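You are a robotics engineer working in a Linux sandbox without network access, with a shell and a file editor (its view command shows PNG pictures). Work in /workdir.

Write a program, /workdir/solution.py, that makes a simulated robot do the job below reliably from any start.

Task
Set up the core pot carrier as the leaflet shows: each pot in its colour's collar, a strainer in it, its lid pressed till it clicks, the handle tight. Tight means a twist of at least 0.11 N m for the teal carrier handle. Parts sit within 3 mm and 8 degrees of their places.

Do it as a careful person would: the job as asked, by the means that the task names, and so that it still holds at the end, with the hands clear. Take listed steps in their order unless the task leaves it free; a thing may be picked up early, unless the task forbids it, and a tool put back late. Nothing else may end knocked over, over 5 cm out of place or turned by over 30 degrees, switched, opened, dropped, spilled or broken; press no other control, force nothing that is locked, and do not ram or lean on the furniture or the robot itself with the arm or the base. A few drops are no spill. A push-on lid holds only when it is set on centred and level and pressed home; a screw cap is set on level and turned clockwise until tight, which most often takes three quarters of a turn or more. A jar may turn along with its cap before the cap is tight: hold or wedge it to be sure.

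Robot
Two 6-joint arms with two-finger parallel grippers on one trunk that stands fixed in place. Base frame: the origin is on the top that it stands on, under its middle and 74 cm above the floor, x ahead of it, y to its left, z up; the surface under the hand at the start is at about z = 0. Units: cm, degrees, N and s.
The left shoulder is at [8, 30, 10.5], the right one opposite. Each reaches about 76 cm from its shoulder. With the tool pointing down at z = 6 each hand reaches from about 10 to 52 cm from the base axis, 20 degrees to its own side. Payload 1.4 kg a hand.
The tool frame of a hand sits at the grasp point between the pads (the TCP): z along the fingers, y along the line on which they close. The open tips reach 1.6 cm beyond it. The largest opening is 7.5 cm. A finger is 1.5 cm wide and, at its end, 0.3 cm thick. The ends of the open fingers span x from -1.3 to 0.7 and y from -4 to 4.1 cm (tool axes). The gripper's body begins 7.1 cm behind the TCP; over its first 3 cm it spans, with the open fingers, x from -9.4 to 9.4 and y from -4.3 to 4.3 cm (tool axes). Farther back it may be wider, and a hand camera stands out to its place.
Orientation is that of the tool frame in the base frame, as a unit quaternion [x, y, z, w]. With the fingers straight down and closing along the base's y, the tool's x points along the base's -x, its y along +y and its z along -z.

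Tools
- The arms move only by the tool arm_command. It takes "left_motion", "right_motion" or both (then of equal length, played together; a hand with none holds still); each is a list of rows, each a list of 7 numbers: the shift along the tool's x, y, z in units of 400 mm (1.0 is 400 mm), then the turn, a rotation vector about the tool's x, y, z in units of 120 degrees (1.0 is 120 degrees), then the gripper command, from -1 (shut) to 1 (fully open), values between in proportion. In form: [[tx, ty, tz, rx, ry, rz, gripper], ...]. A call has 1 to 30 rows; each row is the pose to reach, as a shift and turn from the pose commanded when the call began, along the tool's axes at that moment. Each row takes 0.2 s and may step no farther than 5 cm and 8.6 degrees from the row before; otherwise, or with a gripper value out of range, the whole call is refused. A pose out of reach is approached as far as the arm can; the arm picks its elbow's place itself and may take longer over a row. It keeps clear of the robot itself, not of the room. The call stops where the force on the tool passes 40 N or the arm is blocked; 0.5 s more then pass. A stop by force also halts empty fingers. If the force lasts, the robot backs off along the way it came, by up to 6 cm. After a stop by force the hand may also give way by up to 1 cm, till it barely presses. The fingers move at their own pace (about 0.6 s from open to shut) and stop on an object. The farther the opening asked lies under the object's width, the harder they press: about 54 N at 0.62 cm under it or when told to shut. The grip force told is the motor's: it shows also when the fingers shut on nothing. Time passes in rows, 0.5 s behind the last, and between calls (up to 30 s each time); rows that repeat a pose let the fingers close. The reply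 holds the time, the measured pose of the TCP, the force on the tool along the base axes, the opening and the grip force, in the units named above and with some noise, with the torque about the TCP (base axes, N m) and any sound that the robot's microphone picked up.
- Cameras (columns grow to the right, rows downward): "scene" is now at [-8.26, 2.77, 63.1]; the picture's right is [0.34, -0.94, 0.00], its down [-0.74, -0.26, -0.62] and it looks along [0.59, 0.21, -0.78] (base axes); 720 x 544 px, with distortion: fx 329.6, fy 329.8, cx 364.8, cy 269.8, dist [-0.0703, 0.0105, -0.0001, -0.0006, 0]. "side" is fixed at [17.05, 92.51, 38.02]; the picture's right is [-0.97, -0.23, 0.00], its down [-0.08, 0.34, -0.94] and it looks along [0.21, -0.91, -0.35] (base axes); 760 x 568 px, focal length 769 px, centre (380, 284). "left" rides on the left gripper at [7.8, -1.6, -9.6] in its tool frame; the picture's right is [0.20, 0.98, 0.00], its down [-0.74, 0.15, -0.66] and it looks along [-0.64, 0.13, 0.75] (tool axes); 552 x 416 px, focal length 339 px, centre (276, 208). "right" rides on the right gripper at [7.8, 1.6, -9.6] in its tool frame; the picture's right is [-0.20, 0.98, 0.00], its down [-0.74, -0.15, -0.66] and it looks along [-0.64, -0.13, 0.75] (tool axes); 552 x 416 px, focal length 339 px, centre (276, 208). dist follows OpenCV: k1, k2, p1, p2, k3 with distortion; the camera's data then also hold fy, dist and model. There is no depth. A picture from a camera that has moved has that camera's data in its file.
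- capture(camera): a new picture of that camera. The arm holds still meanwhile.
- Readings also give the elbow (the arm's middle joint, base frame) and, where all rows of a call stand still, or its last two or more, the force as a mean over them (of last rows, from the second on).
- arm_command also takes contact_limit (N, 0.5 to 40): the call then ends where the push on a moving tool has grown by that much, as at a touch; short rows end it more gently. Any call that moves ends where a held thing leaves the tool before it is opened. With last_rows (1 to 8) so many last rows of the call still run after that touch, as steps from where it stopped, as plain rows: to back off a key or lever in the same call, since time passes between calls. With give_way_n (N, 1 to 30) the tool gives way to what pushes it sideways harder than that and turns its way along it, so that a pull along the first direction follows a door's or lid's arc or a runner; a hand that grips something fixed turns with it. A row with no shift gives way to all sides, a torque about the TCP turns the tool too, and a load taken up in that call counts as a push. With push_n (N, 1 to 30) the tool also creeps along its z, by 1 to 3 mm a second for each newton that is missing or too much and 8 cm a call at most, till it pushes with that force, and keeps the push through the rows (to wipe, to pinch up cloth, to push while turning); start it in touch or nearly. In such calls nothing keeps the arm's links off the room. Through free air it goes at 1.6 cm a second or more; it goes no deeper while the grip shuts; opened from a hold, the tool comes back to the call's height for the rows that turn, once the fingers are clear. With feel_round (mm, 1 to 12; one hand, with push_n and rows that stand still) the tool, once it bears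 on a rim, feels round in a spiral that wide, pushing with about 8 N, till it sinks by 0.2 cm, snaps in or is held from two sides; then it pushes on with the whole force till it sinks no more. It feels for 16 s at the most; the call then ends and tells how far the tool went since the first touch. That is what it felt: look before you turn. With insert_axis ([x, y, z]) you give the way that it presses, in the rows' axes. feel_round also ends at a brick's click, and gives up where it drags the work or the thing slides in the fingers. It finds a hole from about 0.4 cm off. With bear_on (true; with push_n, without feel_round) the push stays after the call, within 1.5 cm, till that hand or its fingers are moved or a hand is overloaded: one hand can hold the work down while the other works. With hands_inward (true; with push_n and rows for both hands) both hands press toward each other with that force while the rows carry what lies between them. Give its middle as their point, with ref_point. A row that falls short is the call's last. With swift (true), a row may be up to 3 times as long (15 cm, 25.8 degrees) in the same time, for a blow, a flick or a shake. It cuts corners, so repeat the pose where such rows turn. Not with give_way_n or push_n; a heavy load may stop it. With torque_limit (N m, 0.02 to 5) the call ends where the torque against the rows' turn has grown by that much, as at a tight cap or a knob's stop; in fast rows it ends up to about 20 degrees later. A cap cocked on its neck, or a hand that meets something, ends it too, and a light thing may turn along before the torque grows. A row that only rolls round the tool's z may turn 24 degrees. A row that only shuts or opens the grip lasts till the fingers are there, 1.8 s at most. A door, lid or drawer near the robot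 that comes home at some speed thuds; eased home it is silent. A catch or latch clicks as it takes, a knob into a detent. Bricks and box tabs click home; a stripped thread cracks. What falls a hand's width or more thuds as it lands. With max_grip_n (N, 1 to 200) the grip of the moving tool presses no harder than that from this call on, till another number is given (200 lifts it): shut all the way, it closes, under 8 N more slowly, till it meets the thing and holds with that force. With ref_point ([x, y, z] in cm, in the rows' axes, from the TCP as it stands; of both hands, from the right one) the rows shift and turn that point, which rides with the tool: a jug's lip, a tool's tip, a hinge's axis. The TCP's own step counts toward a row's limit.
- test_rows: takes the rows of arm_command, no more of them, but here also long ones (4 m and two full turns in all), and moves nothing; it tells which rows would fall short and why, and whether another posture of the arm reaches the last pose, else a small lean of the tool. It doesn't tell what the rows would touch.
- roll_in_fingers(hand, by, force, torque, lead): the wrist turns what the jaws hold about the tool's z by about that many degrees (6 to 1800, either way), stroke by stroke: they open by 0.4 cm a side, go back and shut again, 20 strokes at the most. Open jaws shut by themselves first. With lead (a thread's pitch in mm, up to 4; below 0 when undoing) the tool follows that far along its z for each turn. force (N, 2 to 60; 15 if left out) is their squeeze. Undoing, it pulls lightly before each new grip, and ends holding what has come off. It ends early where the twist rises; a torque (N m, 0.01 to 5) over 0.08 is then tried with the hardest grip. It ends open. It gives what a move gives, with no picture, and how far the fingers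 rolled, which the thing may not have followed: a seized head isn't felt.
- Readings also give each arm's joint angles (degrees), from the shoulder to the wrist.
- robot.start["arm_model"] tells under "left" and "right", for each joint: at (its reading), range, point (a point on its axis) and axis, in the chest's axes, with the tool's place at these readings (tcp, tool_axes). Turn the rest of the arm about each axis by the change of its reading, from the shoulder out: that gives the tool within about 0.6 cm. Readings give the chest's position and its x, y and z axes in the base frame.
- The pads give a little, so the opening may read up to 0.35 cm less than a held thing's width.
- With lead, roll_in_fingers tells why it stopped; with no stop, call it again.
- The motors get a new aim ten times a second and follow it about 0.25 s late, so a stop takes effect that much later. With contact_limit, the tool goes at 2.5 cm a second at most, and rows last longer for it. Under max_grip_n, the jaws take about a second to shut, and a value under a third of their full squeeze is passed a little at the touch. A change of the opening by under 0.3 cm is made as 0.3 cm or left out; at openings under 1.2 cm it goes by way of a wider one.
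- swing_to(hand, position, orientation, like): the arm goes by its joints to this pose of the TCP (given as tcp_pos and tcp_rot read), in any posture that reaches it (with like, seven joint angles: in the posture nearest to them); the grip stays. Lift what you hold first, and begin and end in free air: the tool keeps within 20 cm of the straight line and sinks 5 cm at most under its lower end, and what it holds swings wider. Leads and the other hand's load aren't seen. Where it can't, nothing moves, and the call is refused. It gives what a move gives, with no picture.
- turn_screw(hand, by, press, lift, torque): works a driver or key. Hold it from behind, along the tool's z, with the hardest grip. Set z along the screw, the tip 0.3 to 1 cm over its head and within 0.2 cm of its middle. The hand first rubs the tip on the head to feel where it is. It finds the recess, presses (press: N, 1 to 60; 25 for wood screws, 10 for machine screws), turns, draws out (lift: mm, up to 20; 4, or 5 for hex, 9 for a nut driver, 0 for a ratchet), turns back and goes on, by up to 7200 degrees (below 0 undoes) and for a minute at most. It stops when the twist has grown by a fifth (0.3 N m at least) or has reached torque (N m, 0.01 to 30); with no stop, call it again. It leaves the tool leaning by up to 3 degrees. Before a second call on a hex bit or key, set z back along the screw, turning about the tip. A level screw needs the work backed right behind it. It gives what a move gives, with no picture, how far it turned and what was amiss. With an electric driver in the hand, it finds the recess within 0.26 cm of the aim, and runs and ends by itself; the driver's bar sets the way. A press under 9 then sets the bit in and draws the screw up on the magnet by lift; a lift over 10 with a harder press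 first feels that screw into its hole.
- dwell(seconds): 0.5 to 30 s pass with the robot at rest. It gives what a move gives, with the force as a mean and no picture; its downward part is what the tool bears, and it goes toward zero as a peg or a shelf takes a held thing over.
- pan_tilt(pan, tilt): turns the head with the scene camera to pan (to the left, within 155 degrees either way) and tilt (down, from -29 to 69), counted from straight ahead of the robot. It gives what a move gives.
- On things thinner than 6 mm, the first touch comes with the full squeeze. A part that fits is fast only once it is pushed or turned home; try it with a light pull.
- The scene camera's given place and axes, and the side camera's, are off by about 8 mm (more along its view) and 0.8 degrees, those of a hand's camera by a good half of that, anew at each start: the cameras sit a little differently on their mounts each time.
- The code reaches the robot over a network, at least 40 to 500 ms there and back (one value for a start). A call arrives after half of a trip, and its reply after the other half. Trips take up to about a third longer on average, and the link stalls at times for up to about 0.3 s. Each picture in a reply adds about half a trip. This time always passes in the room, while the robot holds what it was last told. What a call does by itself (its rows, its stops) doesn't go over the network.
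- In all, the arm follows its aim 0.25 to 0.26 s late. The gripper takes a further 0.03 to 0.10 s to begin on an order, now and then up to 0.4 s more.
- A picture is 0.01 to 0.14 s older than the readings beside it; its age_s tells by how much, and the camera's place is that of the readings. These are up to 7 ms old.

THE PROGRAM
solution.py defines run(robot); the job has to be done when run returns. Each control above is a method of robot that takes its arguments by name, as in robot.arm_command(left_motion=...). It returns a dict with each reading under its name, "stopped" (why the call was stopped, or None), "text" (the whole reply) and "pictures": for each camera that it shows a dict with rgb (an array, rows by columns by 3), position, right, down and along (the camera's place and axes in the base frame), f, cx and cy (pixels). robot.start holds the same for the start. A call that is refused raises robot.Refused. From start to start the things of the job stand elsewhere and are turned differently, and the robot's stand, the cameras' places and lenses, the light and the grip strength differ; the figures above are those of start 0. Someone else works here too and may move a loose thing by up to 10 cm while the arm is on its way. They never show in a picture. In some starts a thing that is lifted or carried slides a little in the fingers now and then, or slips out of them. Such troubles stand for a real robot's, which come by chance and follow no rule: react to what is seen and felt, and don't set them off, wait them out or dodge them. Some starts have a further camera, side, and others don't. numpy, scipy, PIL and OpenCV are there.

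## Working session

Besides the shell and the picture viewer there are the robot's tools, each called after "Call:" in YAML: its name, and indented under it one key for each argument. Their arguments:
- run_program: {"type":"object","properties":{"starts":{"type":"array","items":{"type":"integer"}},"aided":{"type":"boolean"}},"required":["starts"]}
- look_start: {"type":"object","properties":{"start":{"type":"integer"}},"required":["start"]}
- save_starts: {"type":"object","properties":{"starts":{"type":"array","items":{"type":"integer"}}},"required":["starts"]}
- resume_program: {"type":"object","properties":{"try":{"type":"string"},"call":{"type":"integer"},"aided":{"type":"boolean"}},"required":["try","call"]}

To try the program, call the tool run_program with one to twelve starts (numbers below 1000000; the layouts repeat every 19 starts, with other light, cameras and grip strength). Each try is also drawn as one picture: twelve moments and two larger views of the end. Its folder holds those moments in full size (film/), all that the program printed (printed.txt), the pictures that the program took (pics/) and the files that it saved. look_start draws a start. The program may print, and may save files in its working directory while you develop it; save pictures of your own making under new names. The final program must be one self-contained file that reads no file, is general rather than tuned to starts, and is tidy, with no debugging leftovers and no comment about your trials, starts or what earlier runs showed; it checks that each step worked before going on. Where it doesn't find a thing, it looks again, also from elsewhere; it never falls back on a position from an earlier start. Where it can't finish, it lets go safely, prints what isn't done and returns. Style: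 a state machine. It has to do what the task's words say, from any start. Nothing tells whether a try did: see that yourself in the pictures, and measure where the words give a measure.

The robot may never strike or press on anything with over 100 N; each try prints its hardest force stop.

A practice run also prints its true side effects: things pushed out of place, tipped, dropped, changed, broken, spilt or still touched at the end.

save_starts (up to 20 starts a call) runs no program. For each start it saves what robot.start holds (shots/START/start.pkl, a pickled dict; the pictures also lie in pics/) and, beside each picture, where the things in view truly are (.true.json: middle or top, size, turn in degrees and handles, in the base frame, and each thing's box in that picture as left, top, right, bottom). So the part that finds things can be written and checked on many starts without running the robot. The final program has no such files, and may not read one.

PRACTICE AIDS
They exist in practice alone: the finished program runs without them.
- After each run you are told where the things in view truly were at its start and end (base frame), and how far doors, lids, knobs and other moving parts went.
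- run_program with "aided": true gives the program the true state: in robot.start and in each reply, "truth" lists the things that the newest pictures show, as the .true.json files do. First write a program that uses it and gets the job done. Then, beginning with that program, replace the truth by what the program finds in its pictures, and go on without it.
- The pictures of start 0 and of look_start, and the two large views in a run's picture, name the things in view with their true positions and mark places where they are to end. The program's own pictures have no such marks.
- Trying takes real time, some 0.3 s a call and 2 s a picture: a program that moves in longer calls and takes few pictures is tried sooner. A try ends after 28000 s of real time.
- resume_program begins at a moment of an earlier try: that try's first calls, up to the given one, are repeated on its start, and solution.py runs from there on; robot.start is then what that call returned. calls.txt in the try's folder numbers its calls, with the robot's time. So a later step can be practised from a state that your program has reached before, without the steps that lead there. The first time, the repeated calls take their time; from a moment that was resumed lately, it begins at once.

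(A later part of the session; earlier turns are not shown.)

Call:
run_program:
  starts: [112,119,120,121,122,123,124,125,126,127,131,135]

```text
start 112: the program ran to its end; ended at 1146 s after 609 calls; force stops 0; side effects: none; picture: runs/026_start112/film.png
truly, at the start (base frame, cm): carrier disc middle [38.0, -5.7, 1.1], turned 169.0 degrees; red core pot middle [55.7, -23.5, 1.9], turned -45.0 degrees; white core strainer middle [60.5, -18.7, 2.2], turned -45.0 degrees; orange core pot middle [16.3, 16.7, 1.9], turned -44.0 degrees; white core strainer middle [21.0, 21.5, 2.2], turned -44.0 degrees; yellow core pot middle [26.1, 7.3, 1.9], turned -44.0 degrees; white core strainer middle [30.8, 12.1, 2.2], turned -44.0 degrees; green core pot middle [60.5, -28.3, 1.9], turned -45.0 degrees; white core strainer middle [65.3, -23.5, 2.2], turned -45.0 degrees; blue core pot middle [50.9, -18.7, 1.9], turned -45.0 degrees; white core strainer middle [55.6, -13.9, 2.2], turned -45.0 degrees; purple core pot middle [21.2, 12.0, 1.9], turned -44.0 degrees; white core strainer middle [25.9, 16.8, 2.2], turned -44.0 degrees; pale blue pot lid middle [51.0, -28.2, 1.3], turned -45.0 degrees; pale blue pot lid middle [11.7, 11.8, 1.3], turned -44.0 degrees; pale blue pot lid middle [21.5, 2.4, 1.3], turned -44.0 degrees
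truly, at the end (base frame, cm): carrier disc middle [37.8, -5.9, 1.1], turned 170.0 degrees; red core pot middle [36.9, -11.3, 2.8], turned -13.0 degrees; white core strainer middle [37.0, -11.3, 3.5], turned -9.0 degrees; orange core pot middle [32.5, -7.8, 2.8], turned 19.0 degrees; white core strainer middle [33.5, -2.3, 3.5], turned -102.0 degrees; yellow core pot middle [33.5, -2.3, 2.8], turned -52.0 degrees; white core strainer middle [43.1, -3.8, 3.5], turned -58.0 degrees; green core pot middle [38.7, -0.4, 2.8], turned -13.0 degrees; white core strainer middle [32.5, -7.8, 3.5], turned 49.0 degrees; blue core pot middle [43.1, -3.9, 2.8], turned -33.0 degrees; white core strainer middle [42.2, -9.3, 3.5], turned -12.0 degrees; purple core pot middle [42.2, -9.4, 2.8], turned -71.0 degrees; white core strainer middle [38.8, -0.4, 3.5], turned -46.0 degrees; pale blue pot lid middle [36.9, -11.3, 4.7], turned -44.0 degrees; pale blue pot lid middle [33.5, -2.3, 4.7], turned -32.0 degrees; pale blue pot lid middle [43.1, -3.9, 4.7], turned -81.0 degrees

start 119: the program ran to its end; ended at 875 s after 634 calls; force stops 0; side effects: none; picture: runs/026_start119/film.png
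truly, at the start (base frame, cm): carrier disc middle [28.7, -19.6, 1.1], turned 176.0 degrees; red core pot middle [37.8, -41.0, 1.9], turned -90.0 degrees; white core strainer middle [44.5, -41.0, 2.2], turned -90.0 degrees; orange core pot middle [37.0, 14.7, 1.9], turned -81.0 degrees; white core strainer middle [43.6, 15.7, 2.2], turned -81.0 degrees; yellow core pot middle [39.1, 1.3, 1.9], turned -81.0 degrees; white core strainer middle [45.7, 2.3, 2.2], turned -81.0 degrees; green core pot middle [37.8, -47.8, 1.9], turned -90.0 degrees; white core strainer middle [44.5, -47.8, 2.2], turned -90.0 degrees; blue core pot middle [37.8, -34.2, 1.9], turned -90.0 degrees; white core strainer middle [44.5, -34.2, 2.2], turned -90.0 degrees; purple core pot middle [38.0, 8.0, 1.9], turned -81.0 degrees; white core strainer middle [44.6, 9.0, 2.2], turned -81.0 degrees; pale blue pot lid middle [31.1, -41.0, 1.3], turned -90.0 degrees; pale blue pot lid middle [30.4, 13.7, 1.3], turned -81.0 degrees; pale blue pot lid middle [32.4, 0.3, 1.3], turned -81.0 degrees
truly, at the end (base frame, cm): carrier disc middle [28.8, -19.6, 1.1], turned 178.0 degrees; red core pot middle [28.6, -25.2, 2.8], turned -75.0 degrees; white core strainer middle [33.7, -22.6, 3.5], turned -57.0 degrees; orange core pot middle [23.9, -22.2, 2.8], turned -150.0 degrees; white core strainer middle [23.9, -22.2, 3.5], turned 141.0 degrees; yellow core pot middle [24.1, -16.6, 2.8], turned -110.0 degrees; white core strainer middle [28.7, -25.2, 3.5], turned -129.0 degrees; green core pot middle [29.1, -14.0, 2.8], turned -36.0 degrees; blue core pot middle [33.8, -17.0, 2.8], turned -48.0 degrees; white core strainer middle [33.8, -17.1, 3.5], turned -48.0 degrees; purple core pot middle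 [33.6, -22.6, 2.8], turned -109.0 degrees; white core strainer middle [24.1, -16.7, 3.5], turned -100.0 degrees; pale blue pot lid middle [33.6, -22.6, 4.7], turned -8.0 degrees; pale blue pot lid middle [24.1, -16.6, 4.7], turned -69.0 degrees; pale blue pot lid middle [28.6, -25.2, 4.7], turned -129.0 degrees; pale blue pot lid middle [29.1, -14.0, 4.7], turned -56.0 degrees

start 120: the program ran to its end; ended at 981 s after 580 calls; force stops 0; side effects: none; picture: runs/026_start120/film.png
truly, at the start (base frame, cm): carrier disc middle [38.5, 13.7, 1.1], turned 131.0 degrees; red core pot middle [37.8, -11.0, 1.9], turned -90.0 degrees; white core strainer middle [44.5, -11.0, 2.2], turned -90.0 degrees; orange core pot middle [38.3, 46.1, 1.9], turned -85.0 degrees; white core strainer middle [45.0, 46.7, 2.2], turned -85.0 degrees; yellow core pot middle [39.5, 32.5, 1.9], turned -85.0 degrees; white core strainer middle [46.2, 33.1, 2.2], turned -85.0 degrees; green core pot middle [37.8, -17.8, 1.9], turned -90.0 degrees; white core strainer middle [44.5, -17.8, 2.2], turned -90.0 degrees; blue core pot middle [37.8, -4.2, 1.9], turned -90.0 degrees; white core strainer middle [44.5, -4.2, 2.2], turned -90.0 degrees; purple core pot middle [38.9, 39.3, 1.9], turned -85.0 degrees; white core strainer middle [45.6, 39.9, 2.2], turned -85.0 degrees; pale blue pot lid middle [31.1, -11.0, 1.3], turned -90.0 degrees; pale blue pot lid middle [31.6, 45.5, 1.3], turned -85.0 degrees; pale blue pot lid middle [32.8, 32.0, 1.3], turned -85.0 degrees
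truly, at the end (base frame, cm): carrier disc middle [38.3, 13.4, 1.1], turned 128.0 degrees; red core pot middle [33.9, 9.9, 2.8], turned -92.0 degrees; white core strainer middle [33.9, 9.8, 3.5], turned -92.0 degrees; orange core pot middle [33.1, 15.4, 2.8], turned -149.0 degrees; white core strainer middle [33.1, 15.4, 3.5], turned -126.0 degrees; yellow core pot middle [37.5, 18.9, 2.8], turned -127.0 degrees; white core strainer middle [43.6, 11.3, 3.5], turned -117.0 degrees; green core pot middle [42.7, 16.9, 2.8], turned 39.0 degrees; white core strainer middle [37.5, 18.9, 3.5], turned 28.0 degrees; blue core pot middle [43.5, 11.3, 2.8], turned -73.0 degrees; white core strainer middle [42.8, 16.9, 3.5], turned -92.0 degrees; purple core pot middle [39.1, 7.8, 2.8], turned -136.0 degrees; white core strainer middle [39.1, 7.8, 3.5], turned -126.0 degrees; pale blue pot lid middle [37.5, 18.9, 4.7], turned -82.0 degrees; pale blue pot lid middle [42.7, 16.9, 4.7], turned -167.0 degrees; pale blue pot lid middle [43.5, 11.3, 4.7], turned -128.0 degrees

start 121: the program ran to its end; ended at 802 s after 567 calls; force stops 0; side effects: none; picture: runs/026_start121/film.png
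truly, at the start (base frame, cm): carrier disc middle [31.4, -17.9, 1.1], turned -90.0 degrees; red core pot middle [37.8, -41.0, 1.9], turned -90.0 degrees; white core strainer middle [44.5, -41.0, 2.2], turned -90.0 degrees; orange core pot middle [37.1, 14.8, 1.9], turned -91.0 degrees; white core strainer middle [43.8, 14.7, 2.2], turned -91.0 degrees; yellow core pot middle [36.9, 1.2, 1.9], turned -91.0 degrees; white core strainer middle [43.6, 1.1, 2.2], turned -91.0 degrees; green core pot middle [37.8, -47.8, 1.9], turned -90.0 degrees; white core strainer middle [44.5, -47.8, 2.2], turned -90.0 degrees; blue core pot middle [37.8, -34.2, 1.9], turned -90.0 degrees; white core strainer middle [44.5, -34.2, 2.2], turned -90.0 degrees; purple core pot middle [37.0, 8.0, 1.9], turned -91.0 degrees; white core strainer middle [43.7, 7.9, 2.2], turned -91.0 degrees; pale blue pot lid middle [31.1, -41.0, 1.3], turned -90.0 degrees; pale blue pot lid middle [30.4, 14.9, 1.3], turned -91.0 degrees; pale blue pot lid middle [30.2, 1.3, 1.3], turned -91.0 degrees
truly, at the end (base frame, cm): carrier disc middle [31.3, -18.0, 1.1], turned -89.0 degrees; red core pot middle [37.0, -17.9, 2.8], turned -59.0 degrees; white core strainer middle [34.1, -13.1, 3.5], turned -39.0 degrees; orange core pot middle [34.2, -22.8, 2.8], turned -120.0 degrees; white core strainer middle [25.7, -18.1, 3.5], turned -150.0 degrees; yellow core pot middle [28.6, -22.8, 2.8], turned -119.0 degrees; white core strainer middle [28.5, -13.1, 3.5], turned -109.0 degrees; green core pot middle [25.7, -18.0, 2.8], turned -48.0 degrees; white core strainer middle [34.3, -22.8, 3.5], turned -30.0 degrees; blue core pot middle [28.5, -13.1, 2.8], turned -37.0 degrees; white core strainer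 middle [37.0, -17.8, 3.5], turned -48.0 degrees; purple core pot middle [34.1, -13.1, 2.8], turned -111.0 degrees; white core strainer middle [28.6, -22.8, 3.5], turned -89.0 degrees; pale blue pot lid middle [34.1, -13.1, 4.7], turned -9.0 degrees; pale blue pot lid middle [25.7, -18.0, 4.7], turned -60.0 degrees; pale blue pot lid middle [28.5, -13.1, 4.7], turned -119.0 degrees

start 122: the program ran to its end; ended at 990 s after 615 calls; force stops 0; side effects: none; picture: runs/026_start122/film.png
truly, at the start (base frame, cm): carrier disc middle [21.1, -23.9, 1.1], turned 89.0 degrees; red core pot middle [32.8, -46.0, 1.9], turned -90.0 degrees; white core strainer middle [39.5, -46.0, 2.2], turned -90.0 degrees; orange core pot middle [33.1, 10.3, 1.9], turned -82.0 degrees; white core strainer middle [39.8, 11.2, 2.2], turned -82.0 degrees; yellow core pot middle [35.1, -3.2, 1.9], turned -82.0 degrees; white core strainer middle [41.7, -2.2, 2.2], turned -82.0 degrees; green core pot middle [32.8, -52.8, 1.9], turned -90.0 degrees; white core strainer middle [39.5, -52.8, 2.2], turned -90.0 degrees; blue core pot middle [32.8, -39.2, 1.9], turned -90.0 degrees; white core strainer middle [39.5, -39.2, 2.2], turned -90.0 degrees; purple core pot middle [34.1, 3.6, 1.9], turned -82.0 degrees; white core strainer middle [40.7, 4.5, 2.2], turned -82.0 degrees; pale blue pot lid middle [26.1, -46.0, 1.3], turned -90.0 degrees; pale blue pot lid middle [26.5, 9.3, 1.3], turned -82.0 degrees; pale blue pot lid middle [28.4, -4.1, 1.3], turned -82.0 degrees
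truly, at the end (base frame, cm): carrier disc middle [20.9, -23.7, 1.1], turned 91.0 degrees; red core pot middle [15.3, -23.7, 2.8], turned -90.0 degrees; white core strainer middle [23.8, -18.8, 3.5], turned -48.0 degrees; orange core pot middle [18.2, -18.8, 2.8], turned -150.0 degrees; white core strainer middle [18.3, -28.7, 3.5], turned -161.0 degrees; yellow core pot middle [23.7, -18.8, 2.8], turned -98.0 degrees; white core strainer middle [18.2, -18.8, 3.5], turned -121.0 degrees; green core pot middle [26.5, -23.6, 2.8], turned -80.0 degrees; white core strainer middle [23.8, -28.5, 3.5], turned -87.0 degrees; blue core pot middle [23.8, -28.5, 2.8], turned -110.0 degrees; white core strainer middle [26.5, -23.6, 3.5], turned -71.0 degrees; purple core pot middle [18.2, -28.6, 2.8], turned -164.0 degrees; white core strainer middle [15.4, -23.7, 3.5], turned -125.0 degrees; pale blue pot lid middle [23.7, -18.8, 4.7], turned 42.0 degrees; pale blue pot lid middle [15.3, -23.7, 4.7], turned -30.0 degrees; pale blue pot lid middle [18.2, -18.8, 4.7], turned -140.0 degrees

start 123: the program ran to its end; ended at 839 s after 552 calls; force stops 0; side effects: none; picture: runs/026_start123/film.png
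truly, at the start (base frame, cm): carrier disc middle [27.7, -19.6, 1.1], turned 110.0 degrees; red core pot middle [33.3, -45.4, 1.9], turned -93.0 degrees; white core strainer middle [40.0, -45.8, 2.2], turned -93.0 degrees; orange core pot middle [32.8, 10.8, 1.9], turned -90.0 degrees; white core strainer middle [39.5, 10.8, 2.2], turned -90.0 degrees; yellow core pot middle [32.8, -2.8, 1.9], turned -90.0 degrees; white core strainer middle [39.5, -2.8, 2.2], turned -90.0 degrees; green core pot middle [32.9, -52.2, 1.9], turned -93.0 degrees; white core strainer middle [39.6, -52.6, 2.2], turned -93.0 degrees; blue core pot middle [33.7, -38.6, 1.9], turned -93.0 degrees; white core strainer middle [40.4, -39.0, 2.2], turned -93.0 degrees; purple core pot middle [32.8, 4.0, 1.9], turned -90.0 degrees; white core strainer middle [39.5, 4.0, 2.2], turned -90.0 degrees; pale blue pot lid middle [26.6, -45.0, 1.3], turned -93.0 degrees; pale blue pot lid middle [26.1, 10.8, 1.3], turned -90.0 degrees; pale blue pot lid middle [26.1, -2.8, 1.3], turned -90.0 degrees
truly, at the end (base frame, cm): carrier disc middle [27.7, -19.6, 1.1], turned 113.0 degrees; red core pot middle [22.5, -21.8, 2.8], turned -80.0 degrees; white core strainer middle [28.4, -14.1, 3.5], turned -38.0 degrees; orange core pot middle [23.2, -16.2, 2.8], turned -127.0 degrees; white core strainer middle [22.5, -21.8, 3.5], turned -138.0 degrees; yellow core pot middle [28.3, -14.1, 2.8], turned -97.0 degrees; white core strainer middle [23.3, -16.1, 3.5], turned -74.0 degrees; green core pot middle [32.8, -17.5, 2.8], turned -40.0 degrees; white core strainer middle [32.1, -23.0, 3.5], turned -38.0 degrees; blue core pot middle [32.1, -23.0, 2.8], turned -51.0 degrees; white core strainer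 middle [32.8, -17.5, 3.5], turned -23.0 degrees; purple core pot middle [27.0, -25.2, 2.8], turned -157.0 degrees; white core strainer middle [27.1, -25.2, 3.5], turned -147.0 degrees; pale blue pot lid middle [28.3, -14.1, 4.7], turned -60.0 degrees; pale blue pot lid middle [22.5, -21.8, 4.7], turned -167.0 degrees; pale blue pot lid middle [23.2, -16.2, 4.7], turned -117.0 degrees

start 124: the program ran to its end; ended at 921 s after 599 calls; force stops 0; side effects: none; picture: runs/026_start124/film.png
truly, at the start (base frame, cm): carrier disc middle [29.3, -22.0, 1.1], turned -73.0 degrees; red core pot middle [27.8, -46.0, 1.9], turned -90.0 degrees; white core strainer middle [34.5, -46.0, 2.2], turned -90.0 degrees; orange core pot middle [25.9, 9.3, 1.9], turned -84.0 degrees; white core strainer middle [32.5, 10.0, 2.2], turned -84.0 degrees; yellow core pot middle [27.3, -4.2, 1.9], turned -84.0 degrees; white core strainer middle [33.9, -3.5, 2.2], turned -84.0 degrees; green core pot middle [27.8, -52.8, 1.9], turned -90.0 degrees; white core strainer middle [34.5, -52.8, 2.2], turned -90.0 degrees; blue core pot middle [27.8, -39.2, 1.9], turned -90.0 degrees; white core strainer middle [34.5, -39.2, 2.2], turned -90.0 degrees; purple core pot middle [26.6, 2.5, 1.9], turned -84.0 degrees; white core strainer middle [33.2, 3.2, 2.2], turned -84.0 degrees; pale blue pot lid middle [21.1, -46.0, 1.3], turned -90.0 degrees; pale blue pot lid middle [19.2, 8.6, 1.3], turned -84.0 degrees; pale blue pot lid middle [20.6, -4.9, 1.3], turned -84.0 degrees
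truly, at the end (base frame, cm): carrier disc middle [29.1, -22.0, 1.1], turned -72.0 degrees; red core pot middle [34.5, -20.4, 2.8], turned -20.0 degrees; white core strainer middle [30.4, -16.5, 3.5], turned -36.0 degrees; orange core pot middle [33.4, -25.8, 2.8], turned -132.0 degrees; white core strainer middle [23.9, -23.8, 3.5], turned -165.0 degrees; yellow core pot middle [28.0, -27.4, 2.8], turned -159.0 degrees; white core strainer middle [25.2, -18.2, 3.5], turned -102.0 degrees; green core pot middle [23.9, -23.7, 2.8], turned -92.0 degrees; white core strainer middle [33.4, -25.8, 3.5], turned -40.0 degrees; blue core pot middle [25.1, -18.2, 2.8], turned -45.0 degrees; white core strainer middle [34.5, -20.3, 3.5], turned -27.0 degrees; purple core pot middle [30.4, -16.5, 2.8], turned -110.0 degrees; white core strainer middle [28.1, -27.4, 3.5], turned -156.0 degrees; pale blue pot lid middle [30.4, -16.5, 4.7], turned -38.0 degrees; pale blue pot lid middle [23.9, -23.7, 4.7], turned -162.0 degrees; pale blue pot lid middle [25.1, -18.2, 4.7], turned -110.0 degrees

start 125: the program ran to its end; ended at 851 s after 576 calls; force stops 0; side effects: none; picture: runs/026_start125/film.png
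truly, at the start (base frame, cm): carrier disc middle [34.1, -15.8, 1.1], turned 62.0 degrees; red core pot middle [37.8, -41.0, 1.9], turned -90.0 degrees; white core strainer middle [44.5, -41.0, 2.2], turned -90.0 degrees; orange core pot middle [37.8, 15.0, 1.9], turned -91.0 degrees; white core strainer middle [44.5, 14.9, 2.2], turned -91.0 degrees; yellow core pot middle [37.5, 1.4, 1.9], turned -91.0 degrees; white core strainer middle [44.2, 1.3, 2.2], turned -91.0 degrees; green core pot middle [37.8, -47.8, 1.9], turned -90.0 degrees; white core strainer middle [44.5, -47.8, 2.2], turned -90.0 degrees; blue core pot middle [37.8, -34.2, 1.9], turned -90.0 degrees; white core strainer middle [44.5, -34.2, 2.2], turned -90.0 degrees; purple core pot middle [37.6, 8.2, 1.9], turned -91.0 degrees; white core strainer middle [44.3, 8.1, 2.2], turned -91.0 degrees; pale blue pot lid middle [31.1, -41.0, 1.3], turned -90.0 degrees; pale blue pot lid middle [31.1, 15.1, 1.3], turned -91.0 degrees; pale blue pot lid middle [30.8, 1.5, 1.3], turned -91.0 degrees
truly, at the end (base frame, cm): carrier disc middle [34.0, -15.8, 1.1], turned 62.0 degrees; red core pot middle [29.1, -13.1, 2.8], turned -39.0 degrees; white core strainer middle [39.2, -18.3, 3.5], turned -40.0 degrees; orange core pot middle [33.9, -10.1, 2.8], turned -141.0 degrees; white core strainer middle [29.3, -18.7, 3.5], turned -147.0 degrees; yellow core pot middle [38.8, -12.7, 2.8], turned -111.0 degrees; white core strainer middle [34.3, -21.3, 3.5], turned -139.0 degrees; green core pot middle [39.1, -18.3, 2.8], turned -58.0 degrees; white core strainer middle [34.0, -10.1, 3.5], turned -21.0 degrees; blue core pot middle [34.3, -21.3, 2.8], turned -58.0 degrees; white core strainer middle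 [38.8, -12.7, 3.5], turned -27.0 degrees; purple core pot middle [29.3, -18.7, 2.8], turned -103.0 degrees; white core strainer middle [29.1, -13.1, 3.5], turned -103.0 degrees; pale blue pot lid middle [39.1, -18.3, 4.7], turned -11.0 degrees; pale blue pot lid middle [29.1, -13.1, 4.7], turned -88.0 degrees; pale blue pot lid middle [33.9, -10.1, 4.7], turned -142.0 degrees

start 126: the program ran to its end; ended at 961 s after 588 calls; force stops 0; side effects: none; picture: runs/026_start126/film.png
truly, at the start (base frame, cm): carrier disc middle [36.2, -15.7, 1.1], turned 135.0 degrees; red core pot middle [37.8, -41.0, 1.9], turned -90.0 degrees; white core strainer middle [44.5, -41.0, 2.2], turned -90.0 degrees; orange core pot middle [37.8, 15.8, 1.9], turned -90.0 degrees; white core strainer middle [44.5, 15.8, 2.2], turned -90.0 degrees; yellow core pot middle [37.8, 2.2, 1.9], turned -90.0 degrees; white core strainer middle [44.5, 2.2, 2.2], turned -90.0 degrees; green core pot middle [37.8, -47.8, 1.9], turned -90.0 degrees; white core strainer middle [44.5, -47.8, 2.2], turned -90.0 degrees; blue core pot middle [37.8, -34.2, 1.9], turned -90.0 degrees; white core strainer middle [44.5, -34.2, 2.2], turned -90.0 degrees; purple core pot middle [37.8, 9.0, 1.9], turned -90.0 degrees; white core strainer middle [44.5, 9.0, 2.2], turned -90.0 degrees; pale blue pot lid middle [31.1, -41.0, 1.3], turned -90.0 degrees; pale blue pot lid middle [31.1, 15.8, 1.3], turned -90.0 degrees; pale blue pot lid middle [31.1, 2.2, 1.3], turned -90.0 degrees
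truly, at the end (base frame, cm): carrier disc middle [36.1, -16.0, 1.1], turned 136.0 degrees; red core pot middle [32.2, -20.0, 2.8], turned -57.0 degrees; white core strainer middle [41.5, -17.2, 3.5], turned -55.0 degrees; orange core pot middle [30.7, -14.6, 2.8], turned -130.0 degrees; white core strainer middle [30.7, -14.6, 3.5], turned -126.0 degrees; yellow core pot middle [34.6, -10.5, 2.8], turned -109.0 degrees; white core strainer middle [37.7, -21.3, 3.5], turned -124.0 degrees; green core pot middle [40.0, -11.9, 2.8], turned -47.0 degrees; white core strainer middle [34.5, -10.5, 3.5], turned -49.0 degrees; blue core pot middle [41.5, -17.3, 2.8], turned -59.0 degrees; white core strainer middle [40.0, -11.8, 3.5], turned -59.0 degrees; purple core pot middle [37.7, -21.3, 2.8], turned -123.0 degrees; white core strainer middle [32.1, -20.0, 3.5], turned -175.0 degrees; pale blue pot lid middle [41.5, -17.3, 4.7], turned -21.0 degrees; pale blue pot lid middle [32.2, -20.0, 4.7], turned -130.0 degrees; pale blue pot lid middle [37.7, -21.3, 4.7], turned -109.0 degrees

start 127: the program ran to its end; ended at 940 s after 606 calls; force stops 0; side effects: none; picture: runs/026_start127/film.png
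truly, at the start (base frame, cm): carrier disc middle [39.4, -5.4, 1.1], turned -39.0 degrees; red core pot middle [55.7, -23.5, 1.9], turned -45.0 degrees; white core strainer middle [60.5, -18.7, 2.2], turned -45.0 degrees; orange core pot middle [17.4, 15.8, 1.9], turned -42.0 degrees; white core strainer middle [21.9, 20.8, 2.2], turned -42.0 degrees; yellow core pot middle [27.6, 6.8, 1.9], turned -42.0 degrees; white core strainer middle [32.0, 11.8, 2.2], turned -42.0 degrees; green core pot middle [60.5, -28.3, 1.9], turned -45.0 degrees; white core strainer middle [65.3, -23.5, 2.2], turned -45.0 degrees; blue core pot middle [50.9, -18.7, 1.9], turned -45.0 degrees; white core strainer middle [55.6, -13.9, 2.2], turned -45.0 degrees; purple core pot middle [22.5, 11.3, 1.9], turned -42.0 degrees; white core strainer middle [27.0, 16.3, 2.2], turned -42.0 degrees; pale blue pot lid middle [51.0, -28.2, 1.3], turned -45.0 degrees; pale blue pot lid middle [13.0, 10.8, 1.3], turned -42.0 degrees; pale blue pot lid middle [23.1, 1.8, 1.3], turned -42.0 degrees
truly, at the end (base frame, cm): carrier disc middle [38.7, -5.6, 1.1], turned -38.0 degrees; red core pot middle [42.2, -1.2, 2.8], turned -4.0 degrees; white core strainer middle [33.2, -4.8, 3.5], turned -28.0 degrees; orange core pot middle [44.3, -6.3, 2.8], turned -62.0 degrees; white core strainer middle [40.8, -10.8, 3.5], turned -97.0 degrees; yellow core pot middle [40.8, -10.7, 2.8], turned -65.0 degrees; white core strainer middle [42.1, -1.1, 3.5], turned -49.0 degrees; green core pot middle [35.3, -9.9, 2.8], turned -11.0 degrees; white core strainer middle [35.3, -9.9, 3.5], turned -4.0 degrees; blue core pot middle [33.1, -4.8, 2.8], turned -37.0 degrees; white core strainer middle [36.6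, -0.3, 3.5], turned -23.0 degrees; purple core pot middle [36.6, -0.3, 2.8], turned -37.0 degrees; white core strainer middle [44.4, -6.3, 3.5], turned -77.0 degrees; pale blue pot lid middle [33.1, -4.8, 4.7], turned 27.0 degrees; pale blue pot lid middle [40.8, -10.7, 4.7], turned -91.0 degrees; pale blue pot lid middle [42.2, -1.2, 4.7], turned -22.0 degrees

start 131: the program ran to its end; ended at 1194 s after 594 calls; force stops 1, the hardest at 40 N; side effects: none; picture: runs/026_start131/film.png
truly, at the start (base frame, cm): carrier disc middle [38.0, -5.7, 1.1], turned 169.0 degrees; red core pot middle [55.7, -23.5, 1.9], turned -45.0 degrees; white core strainer middle [60.5, -18.7, 2.2], turned -45.0 degrees; orange core pot middle [16.3, 16.7, 1.9], turned -44.0 degrees; white core strainer middle [21.0, 21.5, 2.2], turned -44.0 degrees; yellow core pot middle [26.1, 7.3, 1.9], turned -44.0 degrees; white core strainer middle [30.8, 12.1, 2.2], turned -44.0 degrees; green core pot middle [60.5, -28.3, 1.9], turned -45.0 degrees; white core strainer middle [65.3, -23.5, 2.2], turned -45.0 degrees; blue core pot middle [50.9, -18.7, 1.9], turned -45.0 degrees; white core strainer middle [55.6, -13.9, 2.2], turned -45.0 degrees; purple core pot middle [21.2, 12.0, 1.9], turned -44.0 degrees; white core strainer middle [25.9, 16.8, 2.2], turned -44.0 degrees; pale blue pot lid middle [51.0, -28.2, 1.3], turned -45.0 degrees; pale blue pot lid middle [11.7, 11.8, 1.3], turned -44.0 degrees; pale blue pot lid middle [21.5, 2.4, 1.3], turned -44.0 degrees
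truly, at the end (base frame, cm): carrier disc middle [37.9, -5.7, 1.1], turned 168.0 degrees; red core pot middle [36.9, -11.1, 2.8], turned -14.0 degrees; white core strainer middle [37.0, -11.1, 3.5], turned -15.0 degrees; orange core pot middle [32.7, -7.4, 2.8], turned 17.0 degrees; white core strainer middle [33.9, -2.1, 3.5], turned -106.0 degrees; yellow core pot middle [33.8, -2.0, 2.8], turned -53.0 degrees; white core strainer middle [43.4, -3.8, 3.5], turned -60.0 degrees; green core pot middle [39.2, -0.3, 2.8], turned -12.0 degrees; white core strainer middle [32.8, -7.4, 3.5], turned -5.0 degrees; blue core pot middle [43.3, -3.9, 2.8], turned -36.0 degrees; white core strainer middle [42.3, -9.4, 3.5], turned -25.0 degrees; purple core pot middle [42.2, -9.4, 2.8], turned -74.0 degrees; white core strainer middle [39.1, -0.3, 3.5], turned -42.0 degrees; pale blue pot lid middle [36.9, -11.1, 4.7], turned -46.0 degrees; pale blue pot lid middle [33.8, -2.0, 4.7], turned -34.0 degrees; pale blue pot lid middle [43.3, -3.9, 4.7], turned -115.0 degrees

start 135: the program ran to its end; ended at 964 s after 640 calls; force stops 0; side effects: none; picture: runs/026_start135/film.png
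truly, at the start (base frame, cm): carrier disc middle [33.1, -7.2, 1.1], turned 42.0 degrees; red core pot middle [55.7, -23.5, 1.9], turned -45.0 degrees; white core strainer middle [60.5, -18.7, 2.2], turned -45.0 degrees; orange core pot middle [17.1, 18.4, 1.9], turned -45.0 degrees; white core strainer middle [21.8, 23.2, 2.2], turned -45.0 degrees; yellow core pot middle [26.7, 8.8, 1.9], turned -45.0 degrees; white core strainer middle [31.4, 13.5, 2.2], turned -45.0 degrees; green core pot middle [60.5, -28.3, 1.9], turned -45.0 degrees; white core strainer middle [65.3, -23.5, 2.2], turned -45.0 degrees; blue core pot middle [50.9, -18.7, 1.9], turned -45.0 degrees; white core strainer middle [55.6, -13.9, 2.2], turned -45.0 degrees; purple core pot middle [21.9, 13.6, 1.9], turned -45.0 degrees; white core strainer middle [26.6, 18.3, 2.2], turned -45.0 degrees; pale blue pot lid middle [51.0, -28.2, 1.3], turned -45.0 degrees; pale blue pot lid middle [12.3, 13.7, 1.3], turned -45.0 degrees; pale blue pot lid middle [22.0, 4.1, 1.3], turned -45.0 degrees
truly, at the end (base frame, cm): carrier disc middle [33.0, -7.3, 1.1], turned 44.0 degrees; red core pot middle [29.2, -3.2, 2.8], turned -24.0 degrees; white core strainer middle [29.2, -3.3, 3.5], turned -15.0 degrees; orange core pot middle [34.6, -1.9, 2.8], turned -93.0 degrees; white core strainer middle [31.5, -12.6, 3.5], turned -114.0 degrees; yellow core pot middle [38.5, -5.9, 2.8], turned -53.0 degrees; white core strainer middle [38.5, -5.8, 3.5], turned -75.0 degrees; green core pot middle [36.9, -11.3, 2.8], turned -24.0 degrees; white core strainer middle [27.6, -8.5, 3.5], turned -12.0 degrees; blue core pot middle [31.5, -12.6, 2.8], turned -2.0 degrees; white core strainer middle [34.6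, -1.8, 3.5], turned -22.0 degrees; purple core pot middle [27.6, -8.6, 2.8], turned -93.0 degrees; white core strainer middle [37.0, -11.2, 3.5], turned -83.0 degrees; pale blue pot lid middle [31.5, -12.6, 4.7], turned -44.0 degrees; pale blue pot lid middle [29.2, -3.2, 4.7], turned -44.0 degrees; pale blue pot lid middle [38.5, -5.9, 4.7], turned -94.0 degrees
```

```bash
cd /workdir && cat dev/brief.sh; for r in runs/026_*; do echo "== $r: $(cat $r/printed.txt | head -3 | cut -c1-200)"; done; ls runs/026_start131
```

```text
#!/bin/bash
# states in brief
grep -E "^[A-Z]|REFUSED|cpu|snap|click|thud|crack|stop|Error" $1/notes.txt | awk '{ if ($1 ~ /^(GRASP|CARRY|ALIGN|INSERT|RELEASE|CHECK|SEIZE|SCREW|REGRIP|CALIBRATE|PRESS)$/) printf "%s ", tolower(substr($1,1,3)); else if ($1=="CHOOSE") printf ""; else if ($0 ~ /snap/) printf "SNAP%s ", $1; else if ($1=="APPROACH") {sub(/ take .*/,""); printf "\n%s | ", $0} else printf "%s | ", substr($0,1,'${2:-125}') }' | sed 's/\(scr reg sei \)\+/strokes /g; s/APPROACH //'; echo
== runs/026_start112: 
== runs/026_start119: 
== runs/026_start120: 
== runs/026_start121: 
== runs/026_start122: 
== runs/026_start123: 
== runs/026_start124: 
== runs/026_start125: 
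== runs/026_start126: 
== runs/026_start127: 
== runs/026_start131: 
== runs/026_start135: 
calls.txt
film
film.png
log.pkl
notes.txt
pics
printed.txt
solution.py
```

```bash
cd /workdir && for r in runs/026_*; do echo "== $r"; bash dev/brief.sh $r 1100; done 2>&1 | cut -c1-1200 | head -60
```

```text
== runs/026_start112
SURVEY t0 None | cal cal cal cal cal cal 
t47 yellow pot left -> yellow cost 1.2 | gra car ali ins rel che 
t77 purple pot right -> purple cost 1.5 | gra car ali ins rel che 
t115 blue pot right -> blue cost 1.3 | gra car ali ins rel che 
t142 orange pot left -> orange cost 1.3 | gra car ali ins rel che 
t175 red pot right -> red cost 1.5 | gra car ali ins rel che 
t208 green pot right -> green cost 2.6 | gra car car ali ins rel che 
t246 strainer left -> blue cost 1.2 | gra car ali ins rel che 
t278 strainer left -> green cost 0.8 | gra car ali ins rel che 
t306 strainer right -> purple cost 1.9 | gra car ali ins rel che 
t339 strainer left -> yellow cost 0.9 | gra car ali ins rel che 
t372 strainer right -> [ 30.6 -16.4   0. ] cost 2.2 | gra SET_DOWN t389 strainer | 
t400 strainer right -> red cost 0.8 | gra car ali ins rel che 
t427 strainer right -> [ 36.2 -34.4   0. ] cost 3.0 | gra SET_DOWN t439 strainer | 
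t451 strainer right -> orange cost 0.7 | 
t454 strainer right -> orange cost 1.0 | gra car ali ins rel che 
t488 lid right -> blue cost 1.1 | gra car ali HOOK t511 lid | ali HOOK t526 lid | rel che pre SNAP#333 
t553 lid left -> green cost 1.0 | gra car ali HOOK t578 lid | rel che pre SNAP#359 
t597 lid right -> purple cost 0.9 | gra car ali HOOK t621 lid | rel che pre SNAP#387 
t644 lid left -> yellow cost 1.1 | gra car ali HOOK t666 lid | rel che pre SNAP#414 
t691 lid right -> red cost 0.9 | gra car ali HOOK t713 lid | rel che pre SNAP#439 
t734 lid right -> orange cost 1.4 | gra car ali HOOK t756 lid | rel che pre SNAP#469 EXAMINE t780 handle | 
t784 handle right -> [ 30.6 -18.8   0. ] cost 3.3 | gra SET_DOWN t795 handle | 
t811 handle right -> centre cost 2.2 | gra car ali ins ENGAGE t849 handle | strokes scr   #590 t1107.9 arm r n24 [37.87 -5.45  8.55] F [-3.3 -0.4  0. ] Tz -0.01 w 2.48 g 28.9 stopped in row 24 (right hand): the torque grew by the amount asked; the commanded pose is now the measured one  stopped in row 24 (right hand): the torque grew by the amount asked; the commanded pose is now the measured one | TIGHTEN t1108 centre handle | reg sei scr   #600 t1127.9 arm r n24 [38.27 -5.92  8.52] F [0.3 1.7 0.9] Tz -0.12 w 2.5 g 28.3 stopped in row 2 (right hand): the torque grew by the amount asked; the commanded pose is now the measured one  stopped in row 2 (right hand): the torque grew by the amount asked; the commanded pose is now the measured one | TIGHTEN t1128 centre handle | reg che VERIFY t1136 centre handle | FINISH t1142 centre handle | END t1146 | 
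== runs/026_start119
SURVEY t0 None | cal cal cal cal cal cal 
t39 blue pot right -> blue cost 1.2 | gra car ali ins rel che 
t58 red pot right -> red cost 1.2 | gra car ali ins rel che 
t78 green pot right -> green cost 1.1 | gra car ali ins rel che 
t99 yellow pot right -> yellow cost 1.2 | gra car ali ins rel che 
t117 purple pot right -> purple cost 1.5 | gra car ali ins rel che 
t136 orange pot right -> orange cost 2.8 | gra car ali ins rel che 
t157 strainer right -> blue cost 0.8 | gra car ali ins rel che 
t176 strainer right -> purple cost 0.8 | gra car ali ins rel che 
t196 strainer right -> green cost 0.8 | gra car ali ins rel che 
t217 strainer right -> red cost 1.3 | gra car ali ins rel che 
t237 strainer left -> yellow cost 1.2 | gra car ali ins rel che 
t261 strainer left -> [12.2 -0.4  0. ] cost 1.5 | gra SET_DOWN t271 strainer | 
t280 strainer right -> orange cost 0.8 | gra car ali ins rel che 
t310 lid right -> blue cost 1.0 | gra car ali HOOK t324 lid | rel che pre SNAP#293 
t340 lid right -> purple cost 1.0 | gra car ali HOOK t354 lid | rel che pre SNAP#320 
t373 lid right -> green cost 1.0 | gra car ali HOOK t389 lid | ali HOOK t397 lid | rel che pre SNAP#358 
t417 lid right -> red cost 0.9 | gra car ali HOOK t432 lid | ali HOOK t442 lid | rel che pre SNAP#400 
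t461 lid right -> yellow cost 0.9 | 
t464 lid right -> yellow cost 1.3 | gra car ali HOOK t477 lid | ali HOOK t484 lid | ali HOOK t494 lid | ali HOOK t502 lid | ali HOOK t510 lid | rel che pre SNAP#462 SEARCH t528 lid | 
t536 lid right -> orange cost 1.1 | gra car ali HOOK t557 lid | rel che pre SNAP#493 
t572 handle right -> [  5.8 -60.    0. ] cost 3.2 | gra SET_DOWN t581 handle | 
t593 handle right -> centre cost 1.8 | gra car ali ins ENGAGE t624 handle | strokes scr   #623 t858.4 arm r n25 [ 29.11 -19.81   8.67] F [ 2.4  1.7 -0.5] Tz -0.07 w 2.48 g 30.3 stopped in row 2 (right hand): the torque grew by the amount asked; the commanded pose is now the measured one  stopped in row 2 (right hand): the torque grew by the amount asked; the commanded pose is now the measured one | TIGHTEN t858 centre handle | reg che VERIFY t867 centre handle | FINISH t871 centre handle | END t875 | 
== runs/026_start120
SURVEY t0 None | cal cal cal cal cal cal 
t44 yellow pot left -> yellow cost 1.2 | gra car ali ins rel che 
t65 purple pot left -> purple cost 1.2 | gra car ali ins rel che 
t87 orange pot left -> orange cost 1.1 | gra car ali ins rel che 
t111 blue pot left -> blue cost 1.3 | gra car ali ins rel che 
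t136 red pot right -> red cost 1.6 | gra car ali ins rel che 
t164 green pot right -> [18.6  3.2  0. ] cost 2.0 | gra SET_DOWN t176 green pot | 
t187 green pot left -> green cost 1.1 | gra car ali ins rel che EXAMINE t220 strainer | 
t231 strainer left -> blue cost 0.9 | gra car ali ins rel che 
t260 strainer left -> purple cost 0.8 | gra car ali ins rel che 
```

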